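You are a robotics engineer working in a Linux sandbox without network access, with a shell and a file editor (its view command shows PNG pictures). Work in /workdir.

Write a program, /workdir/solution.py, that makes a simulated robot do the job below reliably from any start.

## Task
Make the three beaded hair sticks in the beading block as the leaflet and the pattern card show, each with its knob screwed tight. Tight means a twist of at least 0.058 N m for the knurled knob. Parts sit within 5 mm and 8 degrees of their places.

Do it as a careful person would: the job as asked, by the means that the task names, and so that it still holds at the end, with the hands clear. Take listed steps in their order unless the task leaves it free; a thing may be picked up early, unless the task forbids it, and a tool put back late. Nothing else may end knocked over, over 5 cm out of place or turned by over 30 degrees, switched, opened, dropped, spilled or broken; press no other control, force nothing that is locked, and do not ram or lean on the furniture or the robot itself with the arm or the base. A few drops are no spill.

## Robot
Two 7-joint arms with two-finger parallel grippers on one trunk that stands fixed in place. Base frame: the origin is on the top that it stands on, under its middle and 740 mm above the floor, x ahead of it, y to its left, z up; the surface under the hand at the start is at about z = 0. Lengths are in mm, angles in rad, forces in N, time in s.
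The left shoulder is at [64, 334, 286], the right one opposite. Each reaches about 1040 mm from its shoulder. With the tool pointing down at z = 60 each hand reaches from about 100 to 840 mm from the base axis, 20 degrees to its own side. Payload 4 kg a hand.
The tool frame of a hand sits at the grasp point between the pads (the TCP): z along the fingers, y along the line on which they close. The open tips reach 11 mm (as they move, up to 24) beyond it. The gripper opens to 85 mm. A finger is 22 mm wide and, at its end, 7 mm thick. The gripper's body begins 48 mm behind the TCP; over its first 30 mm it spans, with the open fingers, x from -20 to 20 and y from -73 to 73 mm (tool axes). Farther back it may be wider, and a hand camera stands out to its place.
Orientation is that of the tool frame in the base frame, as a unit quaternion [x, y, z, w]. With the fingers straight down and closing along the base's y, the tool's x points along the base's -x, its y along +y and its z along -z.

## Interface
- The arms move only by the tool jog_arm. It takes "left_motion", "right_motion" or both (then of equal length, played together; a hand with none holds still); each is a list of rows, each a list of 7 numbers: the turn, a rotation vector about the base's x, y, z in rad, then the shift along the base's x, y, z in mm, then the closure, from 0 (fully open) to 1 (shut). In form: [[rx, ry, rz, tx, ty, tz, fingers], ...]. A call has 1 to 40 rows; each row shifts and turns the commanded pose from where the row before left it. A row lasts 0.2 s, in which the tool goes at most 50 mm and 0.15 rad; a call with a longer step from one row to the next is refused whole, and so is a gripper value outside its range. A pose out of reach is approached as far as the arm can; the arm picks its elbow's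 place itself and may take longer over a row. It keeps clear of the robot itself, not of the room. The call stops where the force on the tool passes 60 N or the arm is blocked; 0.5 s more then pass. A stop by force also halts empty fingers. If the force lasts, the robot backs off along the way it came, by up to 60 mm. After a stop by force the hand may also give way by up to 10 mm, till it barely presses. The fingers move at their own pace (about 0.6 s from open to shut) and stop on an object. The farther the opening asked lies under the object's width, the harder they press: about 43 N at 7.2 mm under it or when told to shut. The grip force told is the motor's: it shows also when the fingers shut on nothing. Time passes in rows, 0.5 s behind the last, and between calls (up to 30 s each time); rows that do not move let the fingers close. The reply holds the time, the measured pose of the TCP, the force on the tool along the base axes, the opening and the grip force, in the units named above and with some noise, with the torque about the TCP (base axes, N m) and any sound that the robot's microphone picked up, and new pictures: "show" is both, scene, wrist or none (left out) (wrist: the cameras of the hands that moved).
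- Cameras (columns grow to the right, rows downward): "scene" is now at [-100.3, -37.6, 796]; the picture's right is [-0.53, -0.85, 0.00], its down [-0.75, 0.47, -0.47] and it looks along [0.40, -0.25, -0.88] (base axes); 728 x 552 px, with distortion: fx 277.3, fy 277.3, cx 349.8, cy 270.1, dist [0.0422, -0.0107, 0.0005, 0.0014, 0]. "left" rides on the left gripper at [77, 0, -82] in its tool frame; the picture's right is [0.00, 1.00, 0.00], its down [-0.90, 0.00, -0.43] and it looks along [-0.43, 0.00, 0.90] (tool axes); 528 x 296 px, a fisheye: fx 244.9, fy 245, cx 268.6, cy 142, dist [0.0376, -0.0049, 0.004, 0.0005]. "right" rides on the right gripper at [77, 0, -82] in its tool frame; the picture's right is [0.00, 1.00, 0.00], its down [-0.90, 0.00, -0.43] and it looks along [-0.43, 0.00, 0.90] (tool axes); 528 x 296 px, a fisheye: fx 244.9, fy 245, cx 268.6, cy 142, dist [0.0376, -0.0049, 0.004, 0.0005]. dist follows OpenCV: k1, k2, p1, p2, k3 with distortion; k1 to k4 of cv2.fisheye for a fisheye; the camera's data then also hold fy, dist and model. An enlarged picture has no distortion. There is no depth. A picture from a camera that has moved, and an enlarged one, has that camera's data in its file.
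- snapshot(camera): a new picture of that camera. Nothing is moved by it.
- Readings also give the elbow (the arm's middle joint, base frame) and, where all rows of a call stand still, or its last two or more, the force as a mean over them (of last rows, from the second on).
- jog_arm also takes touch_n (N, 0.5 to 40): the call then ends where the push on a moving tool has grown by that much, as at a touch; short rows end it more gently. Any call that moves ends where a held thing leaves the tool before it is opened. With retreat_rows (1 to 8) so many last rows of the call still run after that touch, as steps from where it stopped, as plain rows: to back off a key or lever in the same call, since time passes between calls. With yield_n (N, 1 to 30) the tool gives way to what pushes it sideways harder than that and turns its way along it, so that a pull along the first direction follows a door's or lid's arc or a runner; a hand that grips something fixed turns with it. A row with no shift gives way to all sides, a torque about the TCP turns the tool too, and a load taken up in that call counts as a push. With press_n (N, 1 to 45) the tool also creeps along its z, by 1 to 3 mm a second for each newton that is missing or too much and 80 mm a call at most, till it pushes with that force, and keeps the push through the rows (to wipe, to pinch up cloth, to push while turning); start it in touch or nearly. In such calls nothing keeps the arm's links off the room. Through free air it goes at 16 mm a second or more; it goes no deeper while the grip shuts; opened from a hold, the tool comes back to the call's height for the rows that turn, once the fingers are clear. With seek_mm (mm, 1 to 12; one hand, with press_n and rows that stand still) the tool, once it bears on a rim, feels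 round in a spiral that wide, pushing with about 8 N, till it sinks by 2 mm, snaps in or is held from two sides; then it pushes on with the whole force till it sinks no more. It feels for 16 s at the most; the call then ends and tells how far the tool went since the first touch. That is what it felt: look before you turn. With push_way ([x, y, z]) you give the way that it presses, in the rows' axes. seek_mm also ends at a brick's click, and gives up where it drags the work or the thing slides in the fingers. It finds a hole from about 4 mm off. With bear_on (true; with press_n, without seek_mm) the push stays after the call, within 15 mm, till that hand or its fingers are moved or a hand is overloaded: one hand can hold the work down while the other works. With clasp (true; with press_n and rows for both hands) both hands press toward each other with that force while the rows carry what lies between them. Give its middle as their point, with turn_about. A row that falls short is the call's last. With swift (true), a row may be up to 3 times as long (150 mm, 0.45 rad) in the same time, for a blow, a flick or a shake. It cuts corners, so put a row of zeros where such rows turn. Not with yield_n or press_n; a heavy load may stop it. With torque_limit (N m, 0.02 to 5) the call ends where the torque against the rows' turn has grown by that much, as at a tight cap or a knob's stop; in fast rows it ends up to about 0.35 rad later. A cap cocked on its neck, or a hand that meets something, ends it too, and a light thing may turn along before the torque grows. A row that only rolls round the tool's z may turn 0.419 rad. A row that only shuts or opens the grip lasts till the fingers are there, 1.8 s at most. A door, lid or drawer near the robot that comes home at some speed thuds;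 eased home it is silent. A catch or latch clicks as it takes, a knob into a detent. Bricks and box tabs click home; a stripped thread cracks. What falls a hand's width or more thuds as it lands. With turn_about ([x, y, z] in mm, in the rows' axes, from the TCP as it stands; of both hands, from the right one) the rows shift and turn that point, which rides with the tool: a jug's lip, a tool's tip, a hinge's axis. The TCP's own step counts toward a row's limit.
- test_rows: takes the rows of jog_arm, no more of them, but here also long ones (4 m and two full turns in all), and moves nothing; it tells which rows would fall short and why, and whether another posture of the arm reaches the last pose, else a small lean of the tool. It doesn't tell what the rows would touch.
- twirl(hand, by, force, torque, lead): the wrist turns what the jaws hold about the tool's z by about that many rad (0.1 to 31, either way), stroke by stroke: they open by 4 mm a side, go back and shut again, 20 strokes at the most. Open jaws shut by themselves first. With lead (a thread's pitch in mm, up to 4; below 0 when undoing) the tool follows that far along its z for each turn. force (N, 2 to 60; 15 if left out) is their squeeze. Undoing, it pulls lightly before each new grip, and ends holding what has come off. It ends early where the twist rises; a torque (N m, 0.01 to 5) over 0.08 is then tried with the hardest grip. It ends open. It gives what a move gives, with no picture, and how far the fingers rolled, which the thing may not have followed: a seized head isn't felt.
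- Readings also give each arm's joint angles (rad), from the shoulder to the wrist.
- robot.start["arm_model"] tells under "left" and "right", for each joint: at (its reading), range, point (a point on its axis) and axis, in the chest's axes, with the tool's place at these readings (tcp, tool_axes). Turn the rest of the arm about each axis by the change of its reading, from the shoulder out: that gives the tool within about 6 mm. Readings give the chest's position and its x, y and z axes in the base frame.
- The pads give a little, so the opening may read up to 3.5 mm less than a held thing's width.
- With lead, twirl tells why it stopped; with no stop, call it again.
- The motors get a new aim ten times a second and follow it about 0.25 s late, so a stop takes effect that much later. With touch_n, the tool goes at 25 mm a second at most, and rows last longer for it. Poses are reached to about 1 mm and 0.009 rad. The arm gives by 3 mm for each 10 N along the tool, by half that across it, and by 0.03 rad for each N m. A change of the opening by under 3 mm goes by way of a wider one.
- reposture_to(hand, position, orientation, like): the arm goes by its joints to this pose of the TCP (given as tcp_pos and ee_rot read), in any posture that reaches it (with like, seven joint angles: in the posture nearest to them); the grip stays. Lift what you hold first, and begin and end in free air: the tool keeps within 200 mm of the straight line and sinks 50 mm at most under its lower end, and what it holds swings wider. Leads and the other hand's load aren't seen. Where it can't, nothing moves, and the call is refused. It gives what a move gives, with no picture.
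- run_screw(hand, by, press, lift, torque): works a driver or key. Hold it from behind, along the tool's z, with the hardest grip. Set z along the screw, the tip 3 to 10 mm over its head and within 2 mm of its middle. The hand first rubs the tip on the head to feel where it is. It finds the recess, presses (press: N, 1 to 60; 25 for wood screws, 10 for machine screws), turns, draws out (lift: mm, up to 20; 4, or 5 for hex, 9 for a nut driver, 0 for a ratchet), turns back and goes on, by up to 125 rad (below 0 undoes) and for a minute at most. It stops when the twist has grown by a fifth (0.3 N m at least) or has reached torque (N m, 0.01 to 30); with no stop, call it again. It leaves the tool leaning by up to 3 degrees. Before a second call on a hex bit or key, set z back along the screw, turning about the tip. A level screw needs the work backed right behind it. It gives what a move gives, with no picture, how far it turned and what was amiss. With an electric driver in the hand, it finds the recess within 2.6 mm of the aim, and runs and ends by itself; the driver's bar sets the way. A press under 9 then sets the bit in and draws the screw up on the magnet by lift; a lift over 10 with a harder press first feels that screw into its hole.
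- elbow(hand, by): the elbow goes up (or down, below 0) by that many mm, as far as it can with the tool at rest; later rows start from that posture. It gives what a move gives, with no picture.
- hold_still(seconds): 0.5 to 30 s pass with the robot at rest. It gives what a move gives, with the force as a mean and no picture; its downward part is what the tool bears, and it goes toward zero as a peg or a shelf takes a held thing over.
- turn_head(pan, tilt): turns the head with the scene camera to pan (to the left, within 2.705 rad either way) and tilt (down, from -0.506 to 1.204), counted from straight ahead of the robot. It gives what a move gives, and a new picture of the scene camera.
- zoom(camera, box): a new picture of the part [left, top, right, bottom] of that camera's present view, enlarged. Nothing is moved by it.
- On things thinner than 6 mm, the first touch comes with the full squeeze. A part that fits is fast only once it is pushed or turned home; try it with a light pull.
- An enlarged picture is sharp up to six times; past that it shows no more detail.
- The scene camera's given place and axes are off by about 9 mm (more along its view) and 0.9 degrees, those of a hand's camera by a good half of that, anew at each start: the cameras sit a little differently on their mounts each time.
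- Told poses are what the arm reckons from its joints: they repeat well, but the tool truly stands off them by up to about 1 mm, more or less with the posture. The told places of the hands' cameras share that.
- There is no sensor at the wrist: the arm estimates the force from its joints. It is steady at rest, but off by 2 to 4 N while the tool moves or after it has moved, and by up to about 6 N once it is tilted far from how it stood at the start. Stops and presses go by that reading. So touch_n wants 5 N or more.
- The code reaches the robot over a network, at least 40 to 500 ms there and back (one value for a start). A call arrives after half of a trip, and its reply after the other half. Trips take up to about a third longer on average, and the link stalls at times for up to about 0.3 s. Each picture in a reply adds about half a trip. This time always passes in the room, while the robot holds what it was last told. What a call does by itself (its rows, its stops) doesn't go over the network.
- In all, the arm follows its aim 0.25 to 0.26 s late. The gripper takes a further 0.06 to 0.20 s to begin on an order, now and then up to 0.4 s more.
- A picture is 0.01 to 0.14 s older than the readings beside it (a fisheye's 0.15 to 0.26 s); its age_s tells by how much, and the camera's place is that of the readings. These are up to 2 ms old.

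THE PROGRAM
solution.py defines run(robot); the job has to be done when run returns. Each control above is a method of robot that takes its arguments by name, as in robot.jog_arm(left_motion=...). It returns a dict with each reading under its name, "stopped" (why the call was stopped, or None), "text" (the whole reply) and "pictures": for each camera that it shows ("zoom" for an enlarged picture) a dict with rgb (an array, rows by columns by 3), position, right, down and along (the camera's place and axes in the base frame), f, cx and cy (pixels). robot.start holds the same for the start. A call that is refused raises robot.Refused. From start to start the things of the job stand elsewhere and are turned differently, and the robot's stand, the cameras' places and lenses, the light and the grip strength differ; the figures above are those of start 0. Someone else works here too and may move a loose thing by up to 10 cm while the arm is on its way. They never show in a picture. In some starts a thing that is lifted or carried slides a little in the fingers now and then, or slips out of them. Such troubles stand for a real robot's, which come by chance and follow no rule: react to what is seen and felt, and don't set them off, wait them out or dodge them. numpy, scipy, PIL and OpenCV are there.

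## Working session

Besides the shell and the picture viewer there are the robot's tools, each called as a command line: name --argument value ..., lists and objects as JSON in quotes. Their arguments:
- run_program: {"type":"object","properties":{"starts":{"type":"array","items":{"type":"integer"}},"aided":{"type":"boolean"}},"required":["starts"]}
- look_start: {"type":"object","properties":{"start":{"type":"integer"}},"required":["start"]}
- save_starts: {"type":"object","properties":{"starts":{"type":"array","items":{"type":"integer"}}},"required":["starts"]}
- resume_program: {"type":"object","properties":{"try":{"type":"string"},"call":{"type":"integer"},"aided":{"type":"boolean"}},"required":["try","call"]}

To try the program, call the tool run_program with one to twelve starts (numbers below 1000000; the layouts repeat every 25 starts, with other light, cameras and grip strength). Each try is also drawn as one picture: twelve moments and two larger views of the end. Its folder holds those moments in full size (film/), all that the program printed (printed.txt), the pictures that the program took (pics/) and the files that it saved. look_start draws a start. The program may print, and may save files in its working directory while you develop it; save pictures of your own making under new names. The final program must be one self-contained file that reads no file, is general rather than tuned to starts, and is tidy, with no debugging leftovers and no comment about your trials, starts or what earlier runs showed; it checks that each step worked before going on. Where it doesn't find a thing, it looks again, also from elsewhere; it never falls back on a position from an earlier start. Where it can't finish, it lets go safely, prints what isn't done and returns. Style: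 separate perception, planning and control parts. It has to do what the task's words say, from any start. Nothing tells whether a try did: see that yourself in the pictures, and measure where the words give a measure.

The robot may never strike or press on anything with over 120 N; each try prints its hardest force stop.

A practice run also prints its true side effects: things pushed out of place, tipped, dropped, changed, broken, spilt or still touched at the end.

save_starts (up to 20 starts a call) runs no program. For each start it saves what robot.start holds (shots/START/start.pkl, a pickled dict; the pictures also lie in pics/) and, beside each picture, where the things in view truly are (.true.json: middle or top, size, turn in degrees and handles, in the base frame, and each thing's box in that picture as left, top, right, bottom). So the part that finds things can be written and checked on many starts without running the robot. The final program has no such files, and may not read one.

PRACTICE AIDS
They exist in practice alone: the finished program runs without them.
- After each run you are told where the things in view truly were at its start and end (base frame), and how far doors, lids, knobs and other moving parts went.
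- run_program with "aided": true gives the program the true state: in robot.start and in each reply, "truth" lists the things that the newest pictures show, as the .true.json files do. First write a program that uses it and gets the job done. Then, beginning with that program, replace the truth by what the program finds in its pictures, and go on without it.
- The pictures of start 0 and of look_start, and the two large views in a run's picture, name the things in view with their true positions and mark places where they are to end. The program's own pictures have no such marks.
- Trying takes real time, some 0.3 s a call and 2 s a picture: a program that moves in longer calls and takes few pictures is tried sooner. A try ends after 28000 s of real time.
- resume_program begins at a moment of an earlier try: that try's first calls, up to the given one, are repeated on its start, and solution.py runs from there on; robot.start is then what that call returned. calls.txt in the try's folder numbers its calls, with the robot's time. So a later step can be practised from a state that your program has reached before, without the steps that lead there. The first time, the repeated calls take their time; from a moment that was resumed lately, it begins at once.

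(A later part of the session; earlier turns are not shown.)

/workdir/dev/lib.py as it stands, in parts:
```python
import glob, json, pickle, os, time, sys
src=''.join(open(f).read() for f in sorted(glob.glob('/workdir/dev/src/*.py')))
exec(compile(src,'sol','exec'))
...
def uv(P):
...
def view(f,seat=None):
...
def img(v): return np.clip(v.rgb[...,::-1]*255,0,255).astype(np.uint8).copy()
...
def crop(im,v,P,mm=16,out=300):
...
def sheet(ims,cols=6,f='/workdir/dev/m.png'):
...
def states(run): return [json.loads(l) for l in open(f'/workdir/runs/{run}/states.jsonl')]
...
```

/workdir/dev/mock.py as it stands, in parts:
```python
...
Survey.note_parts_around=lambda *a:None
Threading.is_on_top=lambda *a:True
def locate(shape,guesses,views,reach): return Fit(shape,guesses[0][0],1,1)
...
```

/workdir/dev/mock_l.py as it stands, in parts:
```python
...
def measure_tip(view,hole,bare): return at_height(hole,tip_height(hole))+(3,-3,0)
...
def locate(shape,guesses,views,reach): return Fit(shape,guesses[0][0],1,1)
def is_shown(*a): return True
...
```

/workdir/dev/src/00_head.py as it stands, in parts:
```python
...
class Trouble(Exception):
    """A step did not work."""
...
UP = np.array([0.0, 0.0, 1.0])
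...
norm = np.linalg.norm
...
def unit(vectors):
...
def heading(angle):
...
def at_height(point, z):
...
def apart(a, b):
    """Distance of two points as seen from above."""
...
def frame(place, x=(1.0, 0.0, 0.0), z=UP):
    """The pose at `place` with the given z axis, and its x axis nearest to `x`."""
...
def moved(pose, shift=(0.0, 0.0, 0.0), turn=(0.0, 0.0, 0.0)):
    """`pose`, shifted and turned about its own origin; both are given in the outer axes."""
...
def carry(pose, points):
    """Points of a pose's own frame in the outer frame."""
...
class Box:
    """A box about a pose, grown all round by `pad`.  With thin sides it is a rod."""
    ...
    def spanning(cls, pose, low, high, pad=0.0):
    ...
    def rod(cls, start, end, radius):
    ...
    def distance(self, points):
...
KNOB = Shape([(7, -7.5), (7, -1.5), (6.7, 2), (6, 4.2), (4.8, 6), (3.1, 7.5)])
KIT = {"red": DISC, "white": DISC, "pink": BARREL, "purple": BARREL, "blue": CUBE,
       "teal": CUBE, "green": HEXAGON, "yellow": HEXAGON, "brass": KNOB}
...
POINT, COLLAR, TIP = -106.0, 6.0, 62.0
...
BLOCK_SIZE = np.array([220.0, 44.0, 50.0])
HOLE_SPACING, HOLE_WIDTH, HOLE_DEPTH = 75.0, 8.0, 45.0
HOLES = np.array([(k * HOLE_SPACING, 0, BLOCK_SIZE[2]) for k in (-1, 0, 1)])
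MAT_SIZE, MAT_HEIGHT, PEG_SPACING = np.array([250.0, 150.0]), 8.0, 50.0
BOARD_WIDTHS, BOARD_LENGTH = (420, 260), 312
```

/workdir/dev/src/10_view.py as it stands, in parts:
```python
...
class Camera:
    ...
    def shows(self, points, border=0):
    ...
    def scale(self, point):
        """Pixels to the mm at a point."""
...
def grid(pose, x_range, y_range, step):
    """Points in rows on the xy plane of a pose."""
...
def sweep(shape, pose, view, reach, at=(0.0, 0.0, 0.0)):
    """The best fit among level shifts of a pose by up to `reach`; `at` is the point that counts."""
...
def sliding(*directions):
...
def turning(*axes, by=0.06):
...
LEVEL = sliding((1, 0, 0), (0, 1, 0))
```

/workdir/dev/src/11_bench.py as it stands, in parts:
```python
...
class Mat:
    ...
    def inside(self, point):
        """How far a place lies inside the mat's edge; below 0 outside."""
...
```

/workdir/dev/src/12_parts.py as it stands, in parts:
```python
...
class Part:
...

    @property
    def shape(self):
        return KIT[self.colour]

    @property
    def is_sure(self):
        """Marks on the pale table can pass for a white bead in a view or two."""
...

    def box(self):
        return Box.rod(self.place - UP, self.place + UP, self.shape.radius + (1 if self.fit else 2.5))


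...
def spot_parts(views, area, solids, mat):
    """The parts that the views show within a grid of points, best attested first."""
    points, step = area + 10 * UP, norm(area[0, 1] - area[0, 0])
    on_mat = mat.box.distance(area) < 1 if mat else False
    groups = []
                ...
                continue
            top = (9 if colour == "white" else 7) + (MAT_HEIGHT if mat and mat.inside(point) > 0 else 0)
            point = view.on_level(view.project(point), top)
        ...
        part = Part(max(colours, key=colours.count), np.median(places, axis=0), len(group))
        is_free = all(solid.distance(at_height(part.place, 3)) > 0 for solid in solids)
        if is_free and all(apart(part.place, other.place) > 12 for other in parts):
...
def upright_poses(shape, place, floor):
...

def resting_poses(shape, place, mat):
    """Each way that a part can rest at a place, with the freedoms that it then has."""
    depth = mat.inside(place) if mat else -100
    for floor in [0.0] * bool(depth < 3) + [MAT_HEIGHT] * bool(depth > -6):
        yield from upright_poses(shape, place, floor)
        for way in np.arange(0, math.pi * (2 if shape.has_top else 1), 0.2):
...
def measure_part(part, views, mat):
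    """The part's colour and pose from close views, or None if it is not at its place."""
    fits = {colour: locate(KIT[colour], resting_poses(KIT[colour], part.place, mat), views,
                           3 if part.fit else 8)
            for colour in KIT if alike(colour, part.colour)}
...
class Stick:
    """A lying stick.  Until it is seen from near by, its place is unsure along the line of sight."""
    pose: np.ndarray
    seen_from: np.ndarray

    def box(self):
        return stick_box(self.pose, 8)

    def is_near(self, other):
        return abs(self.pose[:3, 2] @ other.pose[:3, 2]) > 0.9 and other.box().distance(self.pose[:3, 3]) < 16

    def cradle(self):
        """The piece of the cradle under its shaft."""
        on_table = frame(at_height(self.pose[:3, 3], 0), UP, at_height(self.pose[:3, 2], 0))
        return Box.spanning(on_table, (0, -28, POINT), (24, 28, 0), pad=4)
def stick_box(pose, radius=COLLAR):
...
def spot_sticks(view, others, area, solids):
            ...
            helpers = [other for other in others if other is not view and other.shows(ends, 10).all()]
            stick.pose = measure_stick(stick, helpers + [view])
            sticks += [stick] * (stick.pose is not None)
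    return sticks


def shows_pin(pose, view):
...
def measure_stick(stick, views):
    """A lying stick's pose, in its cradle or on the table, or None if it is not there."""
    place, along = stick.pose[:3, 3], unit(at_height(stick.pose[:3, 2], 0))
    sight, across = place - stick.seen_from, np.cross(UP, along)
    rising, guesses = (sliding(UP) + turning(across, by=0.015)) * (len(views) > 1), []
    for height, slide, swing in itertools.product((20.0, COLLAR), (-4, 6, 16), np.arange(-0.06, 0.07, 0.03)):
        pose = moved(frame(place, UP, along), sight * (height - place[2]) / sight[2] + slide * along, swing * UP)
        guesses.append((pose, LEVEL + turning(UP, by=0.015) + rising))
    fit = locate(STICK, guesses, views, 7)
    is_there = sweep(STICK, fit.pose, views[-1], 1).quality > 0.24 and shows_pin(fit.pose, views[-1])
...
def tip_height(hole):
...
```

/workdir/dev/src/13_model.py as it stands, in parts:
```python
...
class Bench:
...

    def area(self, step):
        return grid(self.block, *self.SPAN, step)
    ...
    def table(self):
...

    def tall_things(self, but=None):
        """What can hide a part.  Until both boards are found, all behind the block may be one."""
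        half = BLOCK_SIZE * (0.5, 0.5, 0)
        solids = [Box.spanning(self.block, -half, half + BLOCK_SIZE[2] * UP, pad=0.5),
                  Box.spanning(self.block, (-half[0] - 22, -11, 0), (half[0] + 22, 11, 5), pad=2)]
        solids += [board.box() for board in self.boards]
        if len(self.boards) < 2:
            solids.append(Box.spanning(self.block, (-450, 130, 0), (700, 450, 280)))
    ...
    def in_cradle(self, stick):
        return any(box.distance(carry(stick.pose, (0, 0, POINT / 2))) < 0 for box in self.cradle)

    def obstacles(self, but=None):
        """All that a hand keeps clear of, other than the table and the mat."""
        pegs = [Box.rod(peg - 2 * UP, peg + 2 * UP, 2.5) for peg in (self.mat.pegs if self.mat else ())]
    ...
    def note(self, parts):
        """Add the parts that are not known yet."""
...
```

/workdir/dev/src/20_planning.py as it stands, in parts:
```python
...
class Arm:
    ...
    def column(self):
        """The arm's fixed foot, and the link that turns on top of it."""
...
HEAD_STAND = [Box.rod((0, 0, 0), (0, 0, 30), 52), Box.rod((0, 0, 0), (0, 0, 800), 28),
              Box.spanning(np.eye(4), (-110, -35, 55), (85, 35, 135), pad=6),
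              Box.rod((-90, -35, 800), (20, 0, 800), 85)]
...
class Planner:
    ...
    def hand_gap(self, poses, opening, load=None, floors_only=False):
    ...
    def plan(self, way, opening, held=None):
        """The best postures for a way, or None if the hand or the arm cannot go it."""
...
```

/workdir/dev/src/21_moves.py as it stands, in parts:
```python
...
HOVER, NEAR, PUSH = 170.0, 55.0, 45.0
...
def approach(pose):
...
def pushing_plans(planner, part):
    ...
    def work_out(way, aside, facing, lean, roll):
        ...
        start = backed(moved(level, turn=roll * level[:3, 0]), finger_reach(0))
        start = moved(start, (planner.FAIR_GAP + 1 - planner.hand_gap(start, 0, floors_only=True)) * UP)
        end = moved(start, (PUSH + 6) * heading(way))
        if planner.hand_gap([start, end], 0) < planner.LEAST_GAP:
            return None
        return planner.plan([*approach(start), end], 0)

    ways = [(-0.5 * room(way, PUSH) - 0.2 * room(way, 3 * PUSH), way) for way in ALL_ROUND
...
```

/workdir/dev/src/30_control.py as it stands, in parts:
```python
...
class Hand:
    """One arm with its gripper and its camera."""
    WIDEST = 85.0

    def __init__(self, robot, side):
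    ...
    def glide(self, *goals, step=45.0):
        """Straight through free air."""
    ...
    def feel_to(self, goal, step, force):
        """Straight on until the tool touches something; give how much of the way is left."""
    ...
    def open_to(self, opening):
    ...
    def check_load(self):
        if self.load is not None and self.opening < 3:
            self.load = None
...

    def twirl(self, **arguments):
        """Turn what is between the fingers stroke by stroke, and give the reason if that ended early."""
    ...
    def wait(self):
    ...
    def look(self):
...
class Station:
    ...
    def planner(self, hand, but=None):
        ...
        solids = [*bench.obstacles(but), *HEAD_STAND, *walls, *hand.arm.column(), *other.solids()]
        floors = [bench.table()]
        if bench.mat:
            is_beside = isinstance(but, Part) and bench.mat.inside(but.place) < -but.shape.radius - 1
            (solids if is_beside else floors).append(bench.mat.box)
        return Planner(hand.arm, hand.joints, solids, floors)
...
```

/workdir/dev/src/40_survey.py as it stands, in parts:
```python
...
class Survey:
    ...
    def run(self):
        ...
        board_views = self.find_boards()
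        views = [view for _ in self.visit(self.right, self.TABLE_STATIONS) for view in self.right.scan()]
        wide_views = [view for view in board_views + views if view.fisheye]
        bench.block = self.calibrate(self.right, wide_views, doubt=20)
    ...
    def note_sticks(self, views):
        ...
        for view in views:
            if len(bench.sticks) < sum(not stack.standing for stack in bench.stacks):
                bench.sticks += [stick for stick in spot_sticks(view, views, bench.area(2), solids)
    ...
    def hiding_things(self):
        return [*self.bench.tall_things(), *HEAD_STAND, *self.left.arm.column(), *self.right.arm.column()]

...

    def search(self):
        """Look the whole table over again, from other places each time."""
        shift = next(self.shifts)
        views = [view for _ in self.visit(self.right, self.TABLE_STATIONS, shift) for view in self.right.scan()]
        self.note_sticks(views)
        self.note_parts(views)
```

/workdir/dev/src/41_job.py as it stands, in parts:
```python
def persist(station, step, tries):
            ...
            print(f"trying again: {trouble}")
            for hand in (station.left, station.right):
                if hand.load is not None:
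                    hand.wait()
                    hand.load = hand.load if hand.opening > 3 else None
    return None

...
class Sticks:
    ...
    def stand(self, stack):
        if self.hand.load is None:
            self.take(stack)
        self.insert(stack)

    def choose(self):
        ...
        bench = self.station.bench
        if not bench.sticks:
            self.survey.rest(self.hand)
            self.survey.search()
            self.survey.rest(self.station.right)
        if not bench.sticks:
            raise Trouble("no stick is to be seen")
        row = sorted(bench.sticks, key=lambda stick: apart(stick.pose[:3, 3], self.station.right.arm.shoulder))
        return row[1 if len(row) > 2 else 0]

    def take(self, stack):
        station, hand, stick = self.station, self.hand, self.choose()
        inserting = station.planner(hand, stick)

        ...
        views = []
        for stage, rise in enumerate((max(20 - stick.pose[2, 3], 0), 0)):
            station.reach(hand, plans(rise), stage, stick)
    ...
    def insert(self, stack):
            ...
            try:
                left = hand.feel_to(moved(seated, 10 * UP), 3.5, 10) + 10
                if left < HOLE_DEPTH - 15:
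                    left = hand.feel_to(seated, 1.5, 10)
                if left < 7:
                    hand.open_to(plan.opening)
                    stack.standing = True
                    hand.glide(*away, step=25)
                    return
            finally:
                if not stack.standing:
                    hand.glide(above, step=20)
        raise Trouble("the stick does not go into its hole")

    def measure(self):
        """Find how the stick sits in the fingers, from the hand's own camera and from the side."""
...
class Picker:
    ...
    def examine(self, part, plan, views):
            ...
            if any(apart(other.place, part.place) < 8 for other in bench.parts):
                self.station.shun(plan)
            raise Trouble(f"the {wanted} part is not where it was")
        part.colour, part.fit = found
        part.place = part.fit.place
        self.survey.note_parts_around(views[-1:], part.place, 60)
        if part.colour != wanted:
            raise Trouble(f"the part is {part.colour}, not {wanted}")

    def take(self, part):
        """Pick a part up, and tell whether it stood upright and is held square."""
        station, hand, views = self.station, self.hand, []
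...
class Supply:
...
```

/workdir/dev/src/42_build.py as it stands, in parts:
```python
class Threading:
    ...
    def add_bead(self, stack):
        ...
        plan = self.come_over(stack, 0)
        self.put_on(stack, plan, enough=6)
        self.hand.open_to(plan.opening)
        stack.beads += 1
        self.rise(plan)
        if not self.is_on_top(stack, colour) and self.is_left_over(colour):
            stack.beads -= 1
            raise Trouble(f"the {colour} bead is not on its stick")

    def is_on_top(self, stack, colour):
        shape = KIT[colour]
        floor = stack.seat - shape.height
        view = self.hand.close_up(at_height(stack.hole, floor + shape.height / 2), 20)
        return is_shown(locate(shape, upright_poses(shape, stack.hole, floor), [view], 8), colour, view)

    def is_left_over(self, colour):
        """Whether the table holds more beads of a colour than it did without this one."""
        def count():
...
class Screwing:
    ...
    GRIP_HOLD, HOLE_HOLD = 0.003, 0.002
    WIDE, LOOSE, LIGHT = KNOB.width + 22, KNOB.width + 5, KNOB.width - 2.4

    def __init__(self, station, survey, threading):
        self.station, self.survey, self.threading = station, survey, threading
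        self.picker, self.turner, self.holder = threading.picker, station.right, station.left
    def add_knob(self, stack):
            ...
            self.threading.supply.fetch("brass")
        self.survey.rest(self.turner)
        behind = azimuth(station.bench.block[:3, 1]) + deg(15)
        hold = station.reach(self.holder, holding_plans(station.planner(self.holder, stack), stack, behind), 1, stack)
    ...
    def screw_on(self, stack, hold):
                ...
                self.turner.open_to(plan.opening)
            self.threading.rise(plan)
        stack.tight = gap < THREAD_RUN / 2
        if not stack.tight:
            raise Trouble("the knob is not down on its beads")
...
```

```bash
cd /workdir; cp -r dev/src dev/src_031; python - <<'E'
import re
def sub(f,a,b,n=1):
    p='/workdir/dev/src/'+f; s=open(p).read(); assert s.count(a)==n,(f,a,s.count(a)); open(p,'w').write(s.replace(a,b))

# ---- sticks: height limited to what is possible from afar; passing over an awkward one
sub('00_head.py','''MAT_SIZE, MAT_HEIGHT, PEG_SPACING''','''CRADLE_HEIGHT = 20.0
MAT_SIZE, MAT_HEIGHT, PEG_SPACING''')
sub('12_parts.py','''    pose: np.ndarray
    seen_from: np.ndarray

    def box(self):
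        return stick_box(self.pose, 8)
''','''    pose: np.ndarray
    seen_from: np.ndarray
    is_awkward: bool = False

    def box(self):
        return stick_box(self.pose, 8)

    def at_level(self, height):
        """The level pose at that height which is on the line of sight."""
        place, sight = self.pose[:3, 3], self.pose[:3, 3] - self.seen_from
        return frame(place + sight * (height - place[2]) / sight[2], UP, at_height(self.pose[:3, 2], 0))
''')
sub('12_parts.py','''            stick.pose = measure_stick(stick, helpers + [view])
            sticks += [stick] * (stick.pose is not None)
''','''            stick.pose = measure_stick(stick, helpers + [view])
            if stick.pose is not None:
                stick.pose = stick.at_level(np.clip(stick.pose[2, 3], COLLAR, CRADLE_HEIGHT))
                sticks.append(stick)
''')
sub('12_parts.py','''    place, along = stick.pose[:3, 3], unit(at_height(stick.pose[:3, 2], 0))
    sight, across = place - stick.seen_from, np.cross(UP, along)
    rising, guesses = (sliding(UP) + turning(across, by=0.015)) * (len(views) > 1), []
    for height, slide, swing in itertools.product((20.0, COLLAR), (-4, 6, 16), np.arange(-0.06, 0.07, 0.03)):
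        pose = moved(frame(place, UP, along), sight * (height - place[2]) / sight[2] + slide * along, swing * UP)
        guesses.append((pose, LEVEL + turning(UP, by=0.015) + rising))
''','''    along = unit(at_height(stick.pose[:3, 2], 0))
    rising = (sliding(UP) + turning(np.cross(UP, along), by=0.015)) * (len(views) > 1)
    guesses = [(moved(stick.at_level(height), slide * along, swing * UP), LEVEL + turning(UP, by=0.015) + rising)
               for height in (CRADLE_HEIGHT, COLLAR) for slide in (-4, 6, 16) for swing in np.arange(-0.06, 0.07, 0.03)]
''')
sub('13_model.py','''        return any(box.distance(carry(stick.pose, (0, 0, POINT / 2))) < 0 for box in self.cradle)''',
'''        middle = at_height(carry(stick.pose, (0, 0, POINT / 2)), CRADLE_HEIGHT)
        return any(box.distance(middle) < 0 for box in self.cradle)''')

# ---- parts on the block's top
sub('12_parts.py','''    def box(self):
        return Box.rod(self.place - UP''','''    @property
    def is_on_block(self):
        return self.place[2] > BLOCK_SIZE[2]

    def box(self):
        return Box.rod(self.place - UP''')
sub('12_parts.py','''    """The parts that the views show within a grid of points, best attested first."""
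    points, step = area + 10 * UP, norm(area[0, 1] - area[0, 0])
''','''    """The parts that the views show on a level grid of points, best attested first."""
    points, step, floor = area + 10 * UP, norm(area[0, 1] - area[0, 0]), area[0, 0, 2]
''')
sub('12_parts.py','''top = (9 if colour == "white" else 7) + (MAT''','''top = floor + (9 if colour == "white" else 7) + (MAT''')
sub('12_parts.py','''at_height(part.place, 3)) > 0''','''at_height(part.place, floor + 3)) > 0''')
sub('12_parts.py','''def resting_poses(shape, place, mat):
    """Each way that a part can rest at a place, with the freedoms that it then has."""
    depth = mat.inside(place) if mat else -100
    for floor in [0.0] * bool(depth < 3) + [MAT_HEIGHT] * bool(depth > -6):
''','''def resting_poses(shape, part, mat):
    """Each way that a shape can rest at a part's place, with the freedoms that it then has."""
    place = part.place
    depth = mat.inside(place) if mat else -100
    floors = [0.0] * bool(depth < 3) + [MAT_HEIGHT] * bool(depth > -6)
    for floor in [BLOCK_SIZE[2]] if part.is_on_block else floors:
''')
sub('12_parts.py','''resting_poses(KIT[colour], part.place, mat), views,
                           3 if part.fit else 8)''','''resting_poses(KIT[colour], part, mat), views, 3 if part.fit else 8)''')
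sub('13_model.py','''    def tall_things(self, but=None):
        """What can hide a part.  Until both boards are found, all behind the block may be one."""
        half = BLOCK_SIZE * (0.5, 0.5, 0)
        solids = [Box.spanning(self.block, -half, half + BLOCK_SIZE[2] * UP, pad=0.5),
                  Box.spanning(self.block, (-half[0] - 22, -11, 0), (half[0] + 22, 11, 5), pad=2)]
        solids += [board.box() for board in self.boards]
''','''    def block_top(self, step):
        return grid(moved(self.block, BLOCK_SIZE[2] * UP), *np.outer(BLOCK_SIZE[:2] / 2 + 10, (-1, 1)), step)

    def block_box(self):
        return Box(moved(self.block, BLOCK_SIZE[2] / 2 * UP), BLOCK_SIZE / 2, pad=0.5)

    def tall_things(self, but=None):
        """What can hide a part, other than the block.  Until both boards are found, all behind it may be one."""
        feet = Box(moved(self.block, 2.5 * UP), (BLOCK_SIZE[0] / 2 + 22, 11, 2.5), pad=2)
        solids = [feet, *(board.box() for board in self.boards)]
''')
sub('13_model.py','''other than the table and the mat."""''','''other than the table, the mat and the block."""''')
sub('30_control.py','''        floors = [bench.table()]
        if bench.mat:
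            is_beside = isinstance(but, Part) and bench.mat.inside(but.place) < -but.shape.radius - 1
''','''        floors, is_part = [bench.table()], isinstance(but, Part)
        (floors if is_part and but.is_on_block else solids).append(bench.block_box())
        if bench.mat:
            is_beside = is_part and bench.mat.inside(but.place) < -but.shape.radius - 1
''')
sub('21_moves.py','''        start = moved(start, (planner.FAIR_GAP + 1 - planner.hand_gap(start, 0, floors_only=True)) * UP)
        end = moved(start, (PUSH + 6) * heading(way))
        if planner.hand_gap([start, end], 0) < planner.LEAST_GAP:
            return None
        return planner.plan([*approach(start), end], 0)
''','''        sweep = [moved(start, distance * heading(way)) for distance in np.linspace(0, PUSH + 6, 4)]
        rise = (planner.FAIR_GAP + 1 - planner.hand_gap(sweep, 0, floors_only=True)) * UP
        start, end = moved(sweep[0], rise), moved(sweep[-1], rise)
        if rise[2] > 8 or planner.hand_gap([start, end], 0) < planner.LEAST_GAP:
            return None
        return planner.plan([*approach(start), end], 0)
''')
sub('21_moves.py','''        sweep = [moved(start, distance * heading(way)) for distance in np.linspace(0, PUSH + 6, 4)]
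        rise = (planner.FAIR_GAP + 1 - planner.hand_gap(sweep, 0, floors_only=True)) * UP
        start, end = moved(sweep[0], rise), moved(sweep[-1], rise)''','''        stroke = [moved(start, distance * heading(way)) for distance in np.linspace(0, PUSH + 6, 4)]
        rise = (planner.FAIR_GAP + 1 - planner.hand_gap(stroke, 0, floors_only=True)) * UP
        start, end = moved(stroke[0], rise), moved(stroke[-1], rise)''')
sub('40_survey.py','''        return [*self.bench.tall_things(), *HEAD_STAND, *self.left.arm.column(), *self.right.arm.column()]''',
'''        columns = self.left.arm.column() + self.right.arm.column()
        return [self.bench.block_box(), *self.bench.tall_things(), *HEAD_STAND, *columns]''')
sub('40_survey.py','''        views = [view for _ in self.visit(self.right, self.TABLE_STATIONS) for view in self.right.scan()]
        wide_views''','''        views = self.scan_table()
        wide_views''')
sub('40_survey.py','''    def search(self):
        """Look the whole table over again, from other places each time."""
        shift = next(self.shifts)
        views = [view for _ in self.visit(self.right, self.TABLE_STATIONS, shift) for view in self.right.scan()]
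        self.note_sticks(views)
        self.note_parts(views)
''','''    def scan_table(self):
        """Views of the whole table, from other places each time."""
        shift = next(self.shifts)
        return [view for _ in self.visit(self.right, self.TABLE_STATIONS, shift) for view in self.right.scan()]

    def search_parts(self):
        """Look for all parts again; one that has fallen may also be on the block."""
        bench, views = self.bench, self.scan_table()
        self.note_parts(views)
        bench.note(part for part in spot_parts(views, bench.block_top(1.5), self.hiding_things(), None) if part.votes > 1)

    def search_sticks(self):
        self.rest(self.left)
        views = self.scan_table()
        self.rest(self.right)
        near_views = [self.left.look() for _ in self.visit(self.left, [self.STICK_STATION], next(self.shifts))]
        self.note_sticks(near_views + views)
        self.note_parts(views)
''')
sub('41_job.py','''        if not bench.sticks:
            self.survey.rest(self.hand)
            self.survey.search()
            self.survey.rest(self.station.right)
        if not bench.sticks:
            raise Trouble("no stick is to be seen")
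        row = sorted(bench.sticks, key=lambda stick: apart(stick.pose[:3, 3], self.station.right.arm.shoulder))
        return row[1 if len(row) > 2 else 0]

    def take(self, stack):
        station, hand, stick = self.station, self.hand, self.choose()
''','''        if len(bench.sticks) < bench.empty_holes or all(stick.is_awkward for stick in bench.sticks):
            self.survey.search_sticks()
        row = sorted((stick for stick in bench.sticks if not stick.is_awkward),
                     key=lambda stick: apart(stick.pose[:3, 3], self.station.right.arm.shoulder))
        if not row:
            raise Trouble("no stick is to be seen")
        return row[1 if len(row) > 2 else 0]

    def take(self, stick, stack):
        station, hand = self.station, self.hand
''')
sub('41_job.py','''            self.take(stack)
        self.insert(stack)''','''            stick = self.choose()
            try:
                self.take(stick, stack)
            except Blocked:
                stick.is_awkward = True
                raise
        self.insert(stack)''')
sub('41_job.py','''(max(20 - stick.pose[2, 3], 0), 0)''','''(max(CRADLE_HEIGHT - stick.pose[2, 3], 0), 0)''')
sub('41_job.py','''            self.survey.search()
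        same''','''            self.survey.search_parts()
        same''')
sub('42_build.py','''        self.survey.search()''','''        self.survey.search_parts()''')
sub('40_survey.py','''< sum(not stack.standing for stack in bench.stacks):''','''< bench.empty_holes:''')
sub('13_model.py','''    def area(self, step):''','''    @property
    def empty_holes(self):
        return sum(not stack.standing for stack in self.stacks)

    def area(self, step):''')
E
grep -n "tall_things\|obstacles(" dev/src/*.py
```

```text
dev/src/13_model.py:73:    def tall_things(self, but=None):
dev/src/13_model.py:87:    def obstacles(self, but=None):
dev/src/13_model.py:91:        return self.tall_things(but) + pegs + parts
dev/src/30_control.py:210:        solids = [*bench.obstacles(but), *HEAD_STAND, *walls, *hand.arm.column(), *other.solids()]
dev/src/40_survey.py:109:        return [self.bench.block_box(), *self.bench.tall_things(), *HEAD_STAND, *columns]
```

```bash
cd /workdir; python - <<'E'
def sub(f,a,b,n=1):
    p='/workdir/dev/src/'+f; s=open(p).read(); assert s.count(a)==n,(f,a,s.count(a)); open(p,'w').write(s.replace(a,b))
sub('21_moves.py','if rise[2] > 8 or planner','if planner')
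sub('30_control.py','''    def twirl(self, **arguments):''','''    def has_lost_load(self):
        """After a step has gone wrong: give the fingers time to close, and tell whether they are empty."""
        if self.load is not None:
            self.wait()
            self.load = self.load if self.opening > 3 else None
        return self.load is None

    def twirl(self, **arguments):''')
sub('41_job.py','''            for hand in (station.left, station.right):
                if hand.load is not None:
                    hand.wait()
                    hand.load = hand.load if hand.opening > 3 else None
''','''            for hand in (station.left, station.right):
                hand.has_lost_load()
''')
E
grep -n "has_lost_load" dev/src/*.py
```

```text
dev/src/30_control.py:150:    def has_lost_load(self):
dev/src/41_job.py:14:                hand.has_lost_load()
```

```bash
cd /workdir; cat > dev/t_tipfar.py <<'E'
exec(open('/workdir/dev/lib.py').read())
import re
ims=[]
for run in ['030_start0','030_start2','030_start9','030_start12','031_start38','031_start40','031_start41']:
    S=states(run); b=bench_of(S[0]); seats=[np.array(x) for x in S[0]['seats']]
    L=open(f'/workdir/runs/{run}/log.txt').read().split('\n')
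    calls=[int(l.split()[0]) for l in L if 'zoom r' in l and 'measure<insert' in l]
    holes=sorted([s.hole for s in b.stacks],key=lambda h:-uv(h)[0])
    for k,c in enumerate(calls):
        f=glob.glob(f'/workdir/runs/{run}/pics/{c:03d}_zoom.png')
        if not f: print('no',run,c); continue
        v=view(f[0],seats[1])
        out=[]
        for j,h in enumerate(holes):
            tip=at_height(h,tip_height(h))
            if j!=k and v.shows(tip,10):
                r=measure_tip(v,h,56); out.append(('standing' if j<k else 'empty',r is not None))
                ims.append(crop(img(v),v,tip,25,150))
        print(run,c,out,round(v.scale(holes[k]+120*UP),1))
sheet(ims,8)
E
python dev/t_tipfar.py; ls runs/030_start0/pics | sed -n 60,75p
```

```text
no 030_start0 94
no 030_start0 121
no 030_start0 148
030_start2 95 [] 809.2
no 030_start2 122
no 030_start2 149
no 030_start9 93
no 030_start9 120
no 030_start9 147
no 030_start12 94
no 030_start12 121
030_start12 148 [('standing', True), ('standing', False)] 2.2
no 031_start38 94
no 031_start38 121
no 031_start38 148
no 031_start40 94
no 031_start40 121
no 031_start40 148
031_start41 94 [] 844.9
no 031_start41 121
no 031_start41 148
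099_zoom.png
1002_zoom.json
1002_zoom.png
1024_zoom.json
1024_zoom.png
1029_zoom.json
1029_zoom.png
1045_zoom.json
1045_zoom.png
1054_zoom.json
1054_zoom.png
1057_zoom.json
1057_zoom.png
1075_zoom.json
1075_zoom.png
1078_zoom.json
```

```bash
cd /workdir; cat dev/pp.py; python - <<'E'
exec(open('/workdir/dev/lib.py').read())
s=open('/workdir/dev/lib.py').read()
if 'def pics_by_call' not in s:
    open('/workdir/dev/lib.py','a').write('''
def pics_by_call(run):
    """call number -> picture file, from the order of the pictures"""
    F=sorted(glob.glob(f'/workdir/runs/{run}/pics/*.png'),key=lambda f:int(f.split('/')[-1].split('_')[0]))[3:]
    C=[int(l.split()[0]) for l in open(f'/workdir/runs/{run}/calls.txt') if l.split()[0].isdigit() and l.split()[-1] in('snapshot','zoom','turn_head')]
    assert len(F)==len(C),(len(F),len(C))
    return dict(zip(C,F))
''')
E
sed -i "s#f=glob.glob(f'/workdir/runs/{run}/pics/{c:03d}_zoom.png')#f=[pics_by_call(run)[c]]#" dev/t_tipfar.py; python dev/t_tipfar.py
```

```text
"""pp.py RUN CALL... : sheet of the pictures taken at these calls"""
exec(open('/workdir/dev/lib.py').read())
import re
def shots(run):
    F=sorted(glob.glob(f'/workdir/runs/{run}/pics/*.png'),key=lambda f:int(f.split('/')[-1].split('_')[0]))[3:]; k=0; out={}
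    for line in open(f'/workdir/runs/{run}/log.txt'):
        m=re.match(r'\s*(\d+) t=\s*([\d.]+) cpu=\s*[\d.]+ (\w+) (\w) (.*)',line)
        if m and m.group(3) in('snaps','zoom'): out[int(m.group(1))]=(F[k],m.group(4),m.group(5)); k+=1
    return out
def vw(run,S,n): return view(S[n][0],np.array(states(run)[-1]['seats'][S[n][1]=='r']))
if __name__=='__main__':
    run=sys.argv[1]; S=shots(run); ims=[]
    for a in sys.argv[2:]:
        lo,hi=(map(int,a.split('-')) if '-' in a else (int(a),int(a)))
        for n in S:
            if lo<=n<=hi:
                im=cv2.imread(S[n][0]); im=cv2.resize(im,None,fx=260/im.shape[0],fy=260/im.shape[0])[:,:260] if im.shape[0]==im.shape[1] else cv2.resize(im,(260,146))
                cv2.putText(im,str(n),(3,13),0,.45,(0,0,255),1); ims.append(im)
    sheet(ims,min(5,len(ims)))
030_start0 94 [('empty', False)] 2.3
030_start0 121 [('standing', True), ('empty', False)] 2.2
030_start0 148 [('standing', True)] 1.9
030_start2 95 [('empty', False)] 2.3
030_start2 122 [('standing', True), ('empty', False)] 2.1
030_start2 149 [('standing', True)] 1.8
030_start9 93 [('empty', False)] 2.4
030_start9 120 [('standing', True), ('empty', False)] 2.2
030_start9 147 [('standing', True)] 1.9
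030_start12 94 [('empty', False)] 2.4
030_start12 121 [('standing', True), ('empty', False)] 2.2
030_start12 148 [('standing', True)] 2.0
031_start38 94 [('empty', False)] 2.4
031_start38 121 [('standing', True), ('empty', False)] 2.2
031_start38 148 [('standing', True)] 1.9
031_start40 94 [('empty', False)] 2.3
031_start40 121 [('standing', True), ('empty', False)] 2.1
031_start40 148 [('standing', True)] 1.9
031_start41 94 [('empty', False)] 2.3
031_start41 121 [('standing', True), ('empty', False)] 2.2
031_start41 148 [('standing', True)] 1.9
```

```bash
cd /workdir; python - <<'E'
def sub(f,a,b,n=1):
    p='/workdir/dev/src/'+f; s=open(p).read(); assert s.count(a)==n,(f,a,s.count(a)); open(p,'w').write(s.replace(a,b))
sub('41_job.py','''            try:
                left = hand.feel_to(moved(seated, 10 * UP), 3.5, 10) + 10
                if left < HOLE_DEPTH - 15:
                    left = hand.feel_to(seated, 1.5, 10)
                if left < 7:
                    hand.open_to(plan.opening)
                    stack.standing = True
                    hand.glide(*away, step=25)
                    return
            finally:
                if not stack.standing:
                    hand.glide(above, step=20)
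        raise Trouble("the stick does not go into its hole")
''','''            stack.standing = self.goes_in(seated)
            if stack.standing or hand.opening < COLLAR:
                hand.open_to(plan.opening)
                hand.glide(*away, step=25)
                break
            hand.glide(above, step=20)
        stack.standing = stack.standing or hand.load is None and self.has_dropped_in(stack)
        if not stack.standing:
            raise Trouble("the stick is not in its hole")

    def goes_in(self, seated):
        """Lower the stick, and tell whether it went down to the hole's bottom without leaving the fingers."""
        try:
            left = self.hand.feel_to(moved(seated, 10 * UP), 3.5, 10) + 10
            return left < HOLE_DEPTH - 15 and self.hand.feel_to(seated, 1.5, 10) < 7
        except Trouble:
            return False

    def has_dropped_in(self, stack):
        return measure_tip(self.station.right.close_up(stack.tip, 20), stack.hole, stack.bare) is not None
''')
sub('42_build.py','''        self.put_on(stack, plan, enough=6)
        self.hand.open_to(plan.opening)
        stack.beads += 1
        self.rise(plan)
        if not self.is_on_top(stack, colour) and self.is_left_over(colour):
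            stack.beads -= 1
            raise Trouble(f"the {colour} bead is not on its stick")

    def is_on_top(self, stack, colour):
        shape = KIT[colour]
        floor = stack.seat - shape.height
        view = self.hand.close_up(at_height(stack.hole, floor + shape.height / 2), 20)
        return is_shown(locate(shape, upright_poses(shape, stack.hole, floor), [view], 8), colour, view)
''','''        try:
            self.put_on(stack, plan, enough=6)
        except Trouble:
            if not self.has_fallen_on(stack, plan):
                raise
        else:
            self.let_go(stack, plan)
        stack.beads += 1

    def let_go(self, stack, plan):
        colour = self.picker.colour
        try:
            self.hand.open_to(plan.opening)
            self.rise(plan)
        ...
''') if False else None
E
sed -n 1,90p dev/src/42_build.py | grep -n "def add_bead" -A22
```

```text
67:    def add_bead(self, stack):
68-        colour = stack.wanted[stack.beads]
69-        self.supply.fetch(colour)
70-        plan = self.come_over(stack, 0)
71-        self.put_on(stack, plan, enough=6)
72-        self.hand.open_to(plan.opening)
73-        stack.beads += 1
74-        self.rise(plan)
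75-        if not self.is_on_top(stack, colour) and self.is_left_over(colour):
76-            stack.beads -= 1
77-            raise Trouble(f"the {colour} bead is not on its stick")
78-
79-    def is_on_top(self, stack, colour):
80-        shape = KIT[colour]
81-        floor = stack.seat - shape.height
82-        view = self.hand.close_up(at_height(stack.hole, floor + shape.height / 2), 20)
83-        return is_shown(locate(shape, upright_poses(shape, stack.hole, floor), [view], 8), colour, view)
84-
85-    def is_left_over(self, colour):
86-        """Whether the table holds more beads of a colour than it did without this one."""
87-        def count():
88-            return sum(part.colour == colour and part.is_sure for part in self.station.bench.parts)
89-
```

```bash
cd /workdir; python - <<'E'
def sub(f,a,b,n=1):
    p='/workdir/dev/src/'+f; s=open(p).read(); assert s.count(a)==n,(f,a,s.count(a)); open(p,'w').write(s.replace(a,b))
sub('42_build.py','''        colour = stack.wanted[stack.beads]
        self.supply.fetch(colour)
        plan = self.come_over(stack, 0)
        self.put_on(stack, plan, enough=6)
        self.hand.open_to(plan.opening)
        stack.beads += 1
        self.rise(plan)
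        if not self.is_on_top(stack, colour) and self.is_left_over(colour):
            stack.beads -= 1
            raise Trouble(f"the {colour} bead is not on its stick")

    def is_on_top(self, stack, colour):
        shape = KIT[colour]
        floor = stack.seat - shape.height
        view = self.hand.close_up(at_height(stack.hole, floor + shape.height / 2), 20)
        return is_shown(locate(shape, upright_poses(shape, stack.hole, floor), [view], 8), colour, view)
''','''        colour, seat = stack.wanted[stack.beads], stack.seat
        self.supply.fetch(colour)
        plan = self.come_over(stack, 0)
        try:
            self.put_on(stack, plan, enough=6)
        except Trouble:
            if not self.has_fallen_on(stack):
                raise
        self.hand.open_to(plan.opening)
        stack.beads += 1
        self.rise(plan)
        if not self.is_on_pin(stack, seat) and self.is_left_over(colour):
            stack.beads -= 1
            raise Trouble(f"the {colour} bead is not on its stick")

    def is_on_pin(self, stack, seat):
        """Whether the part that was taken last is to be seen on a stick, resting at that height."""
        shape = self.picker.shape
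        view = self.hand.close_up(at_height(stack.hole, seat + shape.height / 2), 20)
        return is_shown(locate(shape, upright_poses(shape, stack.hole, seat), [view], 8), self.picker.colour, view)

    def has_fallen_on(self, stack):
        """Whether the part has slipped out of the fingers and come to its place all the same."""
        return self.hand.load is None and self.is_on_pin(stack, stack.seat)
''')
sub('42_build.py','''            self.station.shun(plan)
            self.rise(plan)
            raise

    def rise(self, plan, stage=0):
        self.hand.glide(moved(self.hand.aim, (plan.way[stage][2, 3] - self.hand.aim[2, 3]) * UP), step=25)
''','''            self.station.shun(plan)
            self.rise(plan)
            raise

    def rise(self, plan):
        """Straight up from the stick; fingers that have lost their part must not take the pin along."""
        if self.hand.has_lost_load():
            self.hand.open_to(plan.opening)
        self.hand.glide(moved(self.hand.aim, (plan.way[0][2, 3] - self.hand.aim[2, 3]) * UP), step=25)
''')
sub('42_build.py','''            self.threading.rise(plan)
        stack.tight''','''            self.threading.rise(plan)
            stack.capped = stack.capped or self.threading.has_fallen_on(stack)
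        stack.tight''')
sub('30_control.py','''    WIDEST = 85.0
''','''    WIDEST, EMPTY = 85.0, 5.0
''')
sub('30_control.py','self.load is not None and self.opening < 3:','self.load is not None and self.opening < self.EMPTY:')
sub('30_control.py','self.load if self.opening > 3 else None','self.load if self.opening > self.EMPTY else None')
sub('41_job.py','''            if stack.standing or hand.opening < COLLAR:''','''            if stack.standing or hand.has_lost_load():''')
sub('42_build.py','''        self.survey.rest(self.turner)
        behind =''','''        if not station.go_to(self.turner, *self.WAITING, opening=self.turner.opening):
            self.survey.rest(self.turner)
        behind =''')
sub('42_build.py','''    WIDE, LOOSE, LIGHT = KNOB.width + 22, KNOB.width + 5, KNOB.width - 2.4
''','''    WIDE, LOOSE, LIGHT = KNOB.width + 22, KNOB.width + 5, KNOB.width - 2.4
    # Where the knob waits for the left hand: low, and far from the table's edge.
    WAITING = [(270, -30, 90, facing) for facing in range(-90, 91, 30)]
''')
E
sed -i 's/^Threading.is_on_top=/Threading.is_on_pin=/' dev/mock.py; grep -n "is_on_top\|\.search()" dev/*.py | head; grep -n "def rest" -A4 dev/src/40_survey.py; grep -n "def add_knob" -A22 dev/src/42_build.py
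```

```text
dev/mock_l.py:59:Threading.is_on_top=lambda *a:True
dev/sol_030.py:1987:            self.survey.search()
dev/sol_030.py:2152:            self.survey.search()
dev/sol_030.py:2231:        if not self.is_on_top(stack, colour) and self.is_left_over(colour):
dev/sol_030.py:2235:    def is_on_top(self, stack, colour):
dev/sol_030.py:2247:        self.survey.search()
34:    def rest(self, hand):
35-        if not self.station.go_to(hand, *self.REST[hand.side], opening=60):
36-            raise Trouble(f"the {hand.side} hand cannot get out of the way")
37-
38-    def run(self):
121:    def add_knob(self, stack):
122-        station = self.station
123-        if not stack.capped and (self.turner.load is None or self.picker.shape is not KNOB):
124-            self.threading.supply.fetch("brass")
125-        if not station.go_to(self.turner, *self.WAITING, opening=self.turner.opening):
126-            self.survey.rest(self.turner)
127-        behind = azimuth(station.bench.block[:3, 1]) + deg(15)
128-        hold = station.reach(self.holder, holding_plans(station.planner(self.holder, stack), stack, behind), 1, stack)
129-        try:
130-            if self.holder.feel_to(hold.way[2], 5, 10) > 5:
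131-                station.shun(hold)
132-                raise Trouble("something is in the way of the left hand")
133-            self.screw_on(stack, hold)
134-        finally:
135-            self.holder.ease()
136-            self.holder.open_to(hold.opening)
137-            self.survey.rest(self.turner)
138-            self.holder.glide(hold.way[1], hold.way[0], step=25)
139-
140-    def screw_on(self, stack, hold):
141-        plan = self.threading.come_over(stack, 0)
142-        try:
143-            if stack.capped:
```

```bash
cd /workdir; sed -i 's/^Threading.is_on_top=/Threading.is_on_pin=/' dev/mock_l.py; nproc; (for s in 0 1 2 3; do python dev/mock.py v $s > /tmp/m$s.txt 2>&1 & done; wait); for s in 0 1 2 3; do grep -v "add_bead\|is done" /tmp/m$s.txt | cut -c1-420; done
```

```text
2
== layout 0
  run None  26s | go_to:f0 l0 c2 g40 z430 10s | go_to:f-90 l-30 c2 g40 z240 7s | go_to:f55 l10 c2 g40 z150 7s 
  stand 506  36s | take:f-0 l-10 c6 g9 z35 6s [cpu2.2] | take:f-0 l-10 c5 g8 z35 1s | take:f-0 l-10 c5 g8 z35 1s | insert:f-15 l80 c2 g40 z117 11s | insert:f-15 l80 c1 g40 z117 1s 
  stand 431  40s | take:f-1 l-19 c5 g9 z36 10s [cpu3.2] | take:f-0 l-20 c3 g9 z36 1s | take:f-0 l-20 c3 g9 z36 1s | insert:f-23 l70 c2 g40 z121 10s | insert:f-23 l70 c1 g40 z121 1s 
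  stand 356  41s | take:f-1 l-20 c4 g10 z34 10s [cpu2.6] | take:f-0 l-20 c2 g10 z34 1s | take:f-0 l-20 c2 g10 z34 1s | insert:f-30 l70 c3 g40 z119 12s | insert:f-30 l70 c1 g40 z119 1s 
  add_knob 356 brass@[576, -225] 137s | take:f105 l0 c1 g20 z37 5s | take:f105 l0 c2 g9 z26 2s [cpu1.7] | take:f105 l0 c2 g9 z26 1s [cpu1.7] | go_to:f90 l0 c1 g40 z90 2s | add_knob:f105 l-48 c2 g11 z85 7s | come_over:f120 l0 c2 g19 z192 4s | go_to:f-90 l-30 c2 g40 z240 7s 
  add_knob 431 brass@[717, -216] 145s | go_to:f0 l0 c1 g40 z430 6s | take:f-45 l0 c1 g20 z37 3s | take:f-45 l0 c2 g9 z26 2s [cpu1.5] | take:f-45 l0 c2 g9 z26 1s | go_to:f-30 l0 c1 g40 z90 2s | add_knob:f98 l-45 c2 g11 z86 8s | come_over:f105 l0 c3 g9 z192 7s | go_to:f-90 l-30 c2 g40 z240 7s 
  add_knob 506 brass@[485, -243] 168s | go_to:f0 l0 c1 g40 z450 6s | take:f-75 l-20 c9 g18 z37 2s | take:f-30 l-12 c11 g8 z28 5s [cpu6.9] | take:f-15 l-12 c11 g8 z28 1s [cpu6.3] | put_down:f-15 l-12 c4 g9 z28 5s | take:f-15 l0 c1 g21 z38 2s | take:f-15 l0 c2 g9 z26 2s | take:f-15 l0 c2 g9 z26 1s | go_to:f-30 l0 c1 g40 z90 2s | add_knob:f98 l-48 c2 g11 z85 8s | come_over:f90 l0 c2 g19 z192 7s | go_to:f-90 l-30 c2 g40 
   sim 1038 cpu 101
== layout 1
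  run None  26s | go_to:f0 l0 c2 g40 z430 10s | go_to:f-90 l-30 c2 g40 z240 7s | go_to:f55 l10 c2 g40 z150 7s 
  stand 505  36s | take:f-0 l-10 c6 g9 z35 6s [cpu2.1] | take:f0 l-10 c5 g9 z35 1s | take:f0 l-10 c5 g9 z35 1s | insert:f-15 l80 c2 g40 z117 11s | insert:f-15 l80 c1 g40 z117 1s 
  stand 430  40s | take:f-0 l-20 c5 g9 z36 10s [cpu3.1] | take:f0 l-20 c3 g9 z36 1s | take:f0 l-20 c3 g9 z36 1s | insert:f-22 l70 c2 g40 z121 10s | insert:f-22 l70 c1 g40 z121 1s 
  stand 355  41s | take:f0 l-20 c4 g9 z34 10s [cpu2.6] | take:f0 l-20 c2 g10 z34 1s | take:f0 l-20 c2 g10 z34 1s | insert:f-30 l70 c3 g40 z119 12s | insert:f-30 l70 c1 g40 z119 1s 
  add_knob 355 brass@[888, -121] 142s | take:f-15 l0 c2 g20 z37 6s | take:f-15 l0 c2 g9 z26 2s [cpu1.6] | take:f-15 l0 c2 g9 z26 1s [cpu1.8] | go_to:f0 l0 c1 g40 z90 4s | add_knob:f105 l-45 c2 g10 z86 8s | come_over:f120 l0 c3 g10 z192 5s | go_to:f-90 l-30 c2 g40 z240 7s 
  add_knob 430 brass@[649, -246] 144s | go_to:f0 l0 c1 g40 z450 5s | take:f-45 l0 c1 g20 z37 3s | take:f-45 l0 c2 g9 z26 2s [cpu1.7] | take:f-45 l0 c2 g9 z26 1s [cpu1.7] | go_to:f-30 l0 c1 g40 z90 2s | add_knob:f98 l-45 c2 g10 z86 7s | come_over:f105 l0 c3 g10 z192 7s | go_to:f-90 l-30 c2 g40 z240 7s 
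  add_knob 505 brass@[716, 34] 149s | go_to:f0 l0 c1 g40 z450 6s | take:f-15 l0 c2 g17 z37 5s | take:f-15 l0 c2 g9 z26 2s [cpu1.8] | take:f-30 l0 c2 g9 z26 1s [cpu1.9] | go_to:f-60 l0 c1 g40 z90 2s | add_knob:f90 l-45 c3 g10 z86 8s | come_over:f90 l0 c3 g11 z192 9s | go_to:f-90 l-30 c2 g40 z240 7s 
   sim 956 cpu 77
== layout 2
  run None  26s | go_to:f0 l0 c2 g40 z430 10s | go_to:f-90 l-30 c2 g40 z240 7s | go_to:f55 l10 c2 g40 z150 7s 
  stand 504  36s | take:f0 l-10 c6 g9 z35 6s [cpu2.2] | take:f-0 l-10 c5 g9 z35 1s | take:f-0 l-10 c5 g9 z35 1s | insert:f-15 l80 c2 g40 z117 11s | insert:f-15 l80 c1 g40 z117 1s 
  stand 429  40s | take:f-0 l-20 c5 g9 z36 10s [cpu3.2] | take:f-0 l-20 c3 g9 z36 1s | take:f-0 l-20 c3 g9 z36 1s | insert:f-23 l70 c2 g40 z121 10s | insert:f-23 l70 c1 g40 z121 1s 
  stand 354  41s | take:f0 l-20 c4 g10 z34 10s [cpu2.7] | take:f-0 l-20 c2 g9 z34 1s | take:f-0 l-20 c2 g9 z34 1s | insert:f-30 l70 c3 g40 z119 12s | insert:f-30 l70 c1 g40 z119 1s 
  add_knob 354 brass@[454, -93] 163s | take:f15 l0 c13 g24 z207 2s | take:f-60 l-35 c15 g6 z28 6s [cpu4.9] | take:f-60 l-35 c15 g6 z28 1s [cpu4.7] | put_down:f-45 l-35 c3 g10 z29 5s | take:f15 l0 c1 g21 z38 4s | take:f15 l0 c2 g9 z26 2s [cpu1.6] | take:f15 l0 c2 g9 z26 1s [cpu1.7] | go_to:f0 l0 c1 g40 z90 2s | add_knob:f105 l-45 c2 g10 z86 8s | come_over:f120 l0 c3 g10 z192 5s | go_to:f-90 l-30 c2 g40 z240 7s 
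  add_knob 429 brass@[573, -204] 144s | go_to:f0 l0 c1 g40 z450 5s | take:f-45 l0 c1 g18 z37 3s | take:f-45 l0 c2 g9 z26 2s | take:f-45 l0 c3 g9 z26 1s | go_to:f-30 l0 c1 g40 z90 2s | add_knob:f97 l-45 c3 g10 z86 7s | come_over:f105 l0 c3 g10 z192 7s | go_to:f-90 l-30 c2 g40 z240 7s 
  add_knob 504 brass@[517, 148] 177s | go_to:f0 l0 c1 g40 z450 6s | take:f-45 l0 c14 g32 z207 6s | take:f-0 l0 c26 g3 z29 6s [cpu2.2] | take:f-0 l0 c26 g3 z29 1s [cpu2.2] | put_down:f-15 l0 c3 g14 z31 4s | take:f-15 l0 c1 g21 z38 2s | take:f-30 l0 c2 g9 z26 5s | take:f-45 l0 c2 g9 z26 1s | go_to:f-60 l0 c1 g40 z90 2s | add_knob:f97 l-45 c3 g10 z86 8s | come_over:f90 l0 c3 g10 z192 9s | go_to:f-90 l-30 c2 g40 z240 7s 
   sim 1102 cpu 109
== layout 3
  run None  26s | go_to:f0 l0 c2 g40 z430 10s | go_to:f-90 l-30 c2 g40 z240 7s | go_to:f55 l10 c2 g40 z150 7s 
  stand 504  36s | take:f0 l-20 c5 g6 z33 6s [cpu2.1] | take:f-0 l-20 c5 g6 z33 1s | take:f-0 l-20 c5 g6 z33 1s | insert:f-23 l70 c2 g40 z119 11s | insert:f-23 l70 c1 g40 z119 1s 
  stand 429  38s | take:f0 l-20 c5 g9 z36 9s [cpu2.3] | take:f-0 l-20 c3 g9 z36 1s | take:f-0 l-20 c3 g9 z36 1s | insert:f-23 l70 c2 g40 z121 10s | insert:f-23 l70 c1 g40 z121 1s 
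  stand 354  41s | take:f0 l-20 c4 g10 z34 10s [cpu2.6] | take:f-0 l-20 c2 g9 z34 1s | take:f-0 l-20 c2 g9 z34 1s | insert:f-30 l70 c3 g40 z119 12s | insert:f-30 l70 c1 g40 z119 1s 
  add_knob 354 brass@[776, -130] 137s | take:f105 l0 c1 g7 z45 4s | take:f60 l0 c2 g8 z34 3s [cpu2.4] | take:f60 l0 c2 g8 z34 1s [cpu2.4] | go_to:f60 l0 c1 g40 z90 2s | add_knob:f105 l-45 c2 g11 z86 8s | come_over:f120 l0 c2 g10 z192 4s | go_to:f-90 l-30 c2 g40 z240 7s 
  add_knob 429 brass@[396, -98] 169s | go_to:f0 l0 c1 g40 z450 5s | take:f-15 l0 c14 g32 z207 4s | take:f-45 l-35 c15 g6 z28 6s [cpu4.8] | take:f-45 l-35 c15 g6 z28 1s [cpu4.8] | put_down:f-75 l-35 c4 g10 z29 2s | take:f-45 l0 c1 g21 z38 4s | take:f-45 l0 c2 g9 z26 2s | take:f-45 l0 c2 g9 z26 1s | go_to:f-30 l0 c1 g40 z90 2s | add_knob:f98 l-45 c2 g11 z86 7s | come_over:f105 l0 c3 g10 z192 7s | go_to:f-90 l-30 c2 g40
  add_knob 504 brass@[757, 20] 147s | go_to:f0 l0 c1 g40 z450 6s | take:f-15 l0 c2 g11 z37 5s | take:f-15 l0 c2 g9 z26 2s [cpu1.6] | take:f-30 l0 c2 g9 z26 1s | go_to:f-30 l0 c1 g40 z90 2s | add_knob:f98 l-45 c3 g11 z86 8s | come_over:f90 l0 c3 g9 z192 8s | go_to:f-90 l-30 c2 g40 z240 7s 
   sim 1007 cpu 99
```

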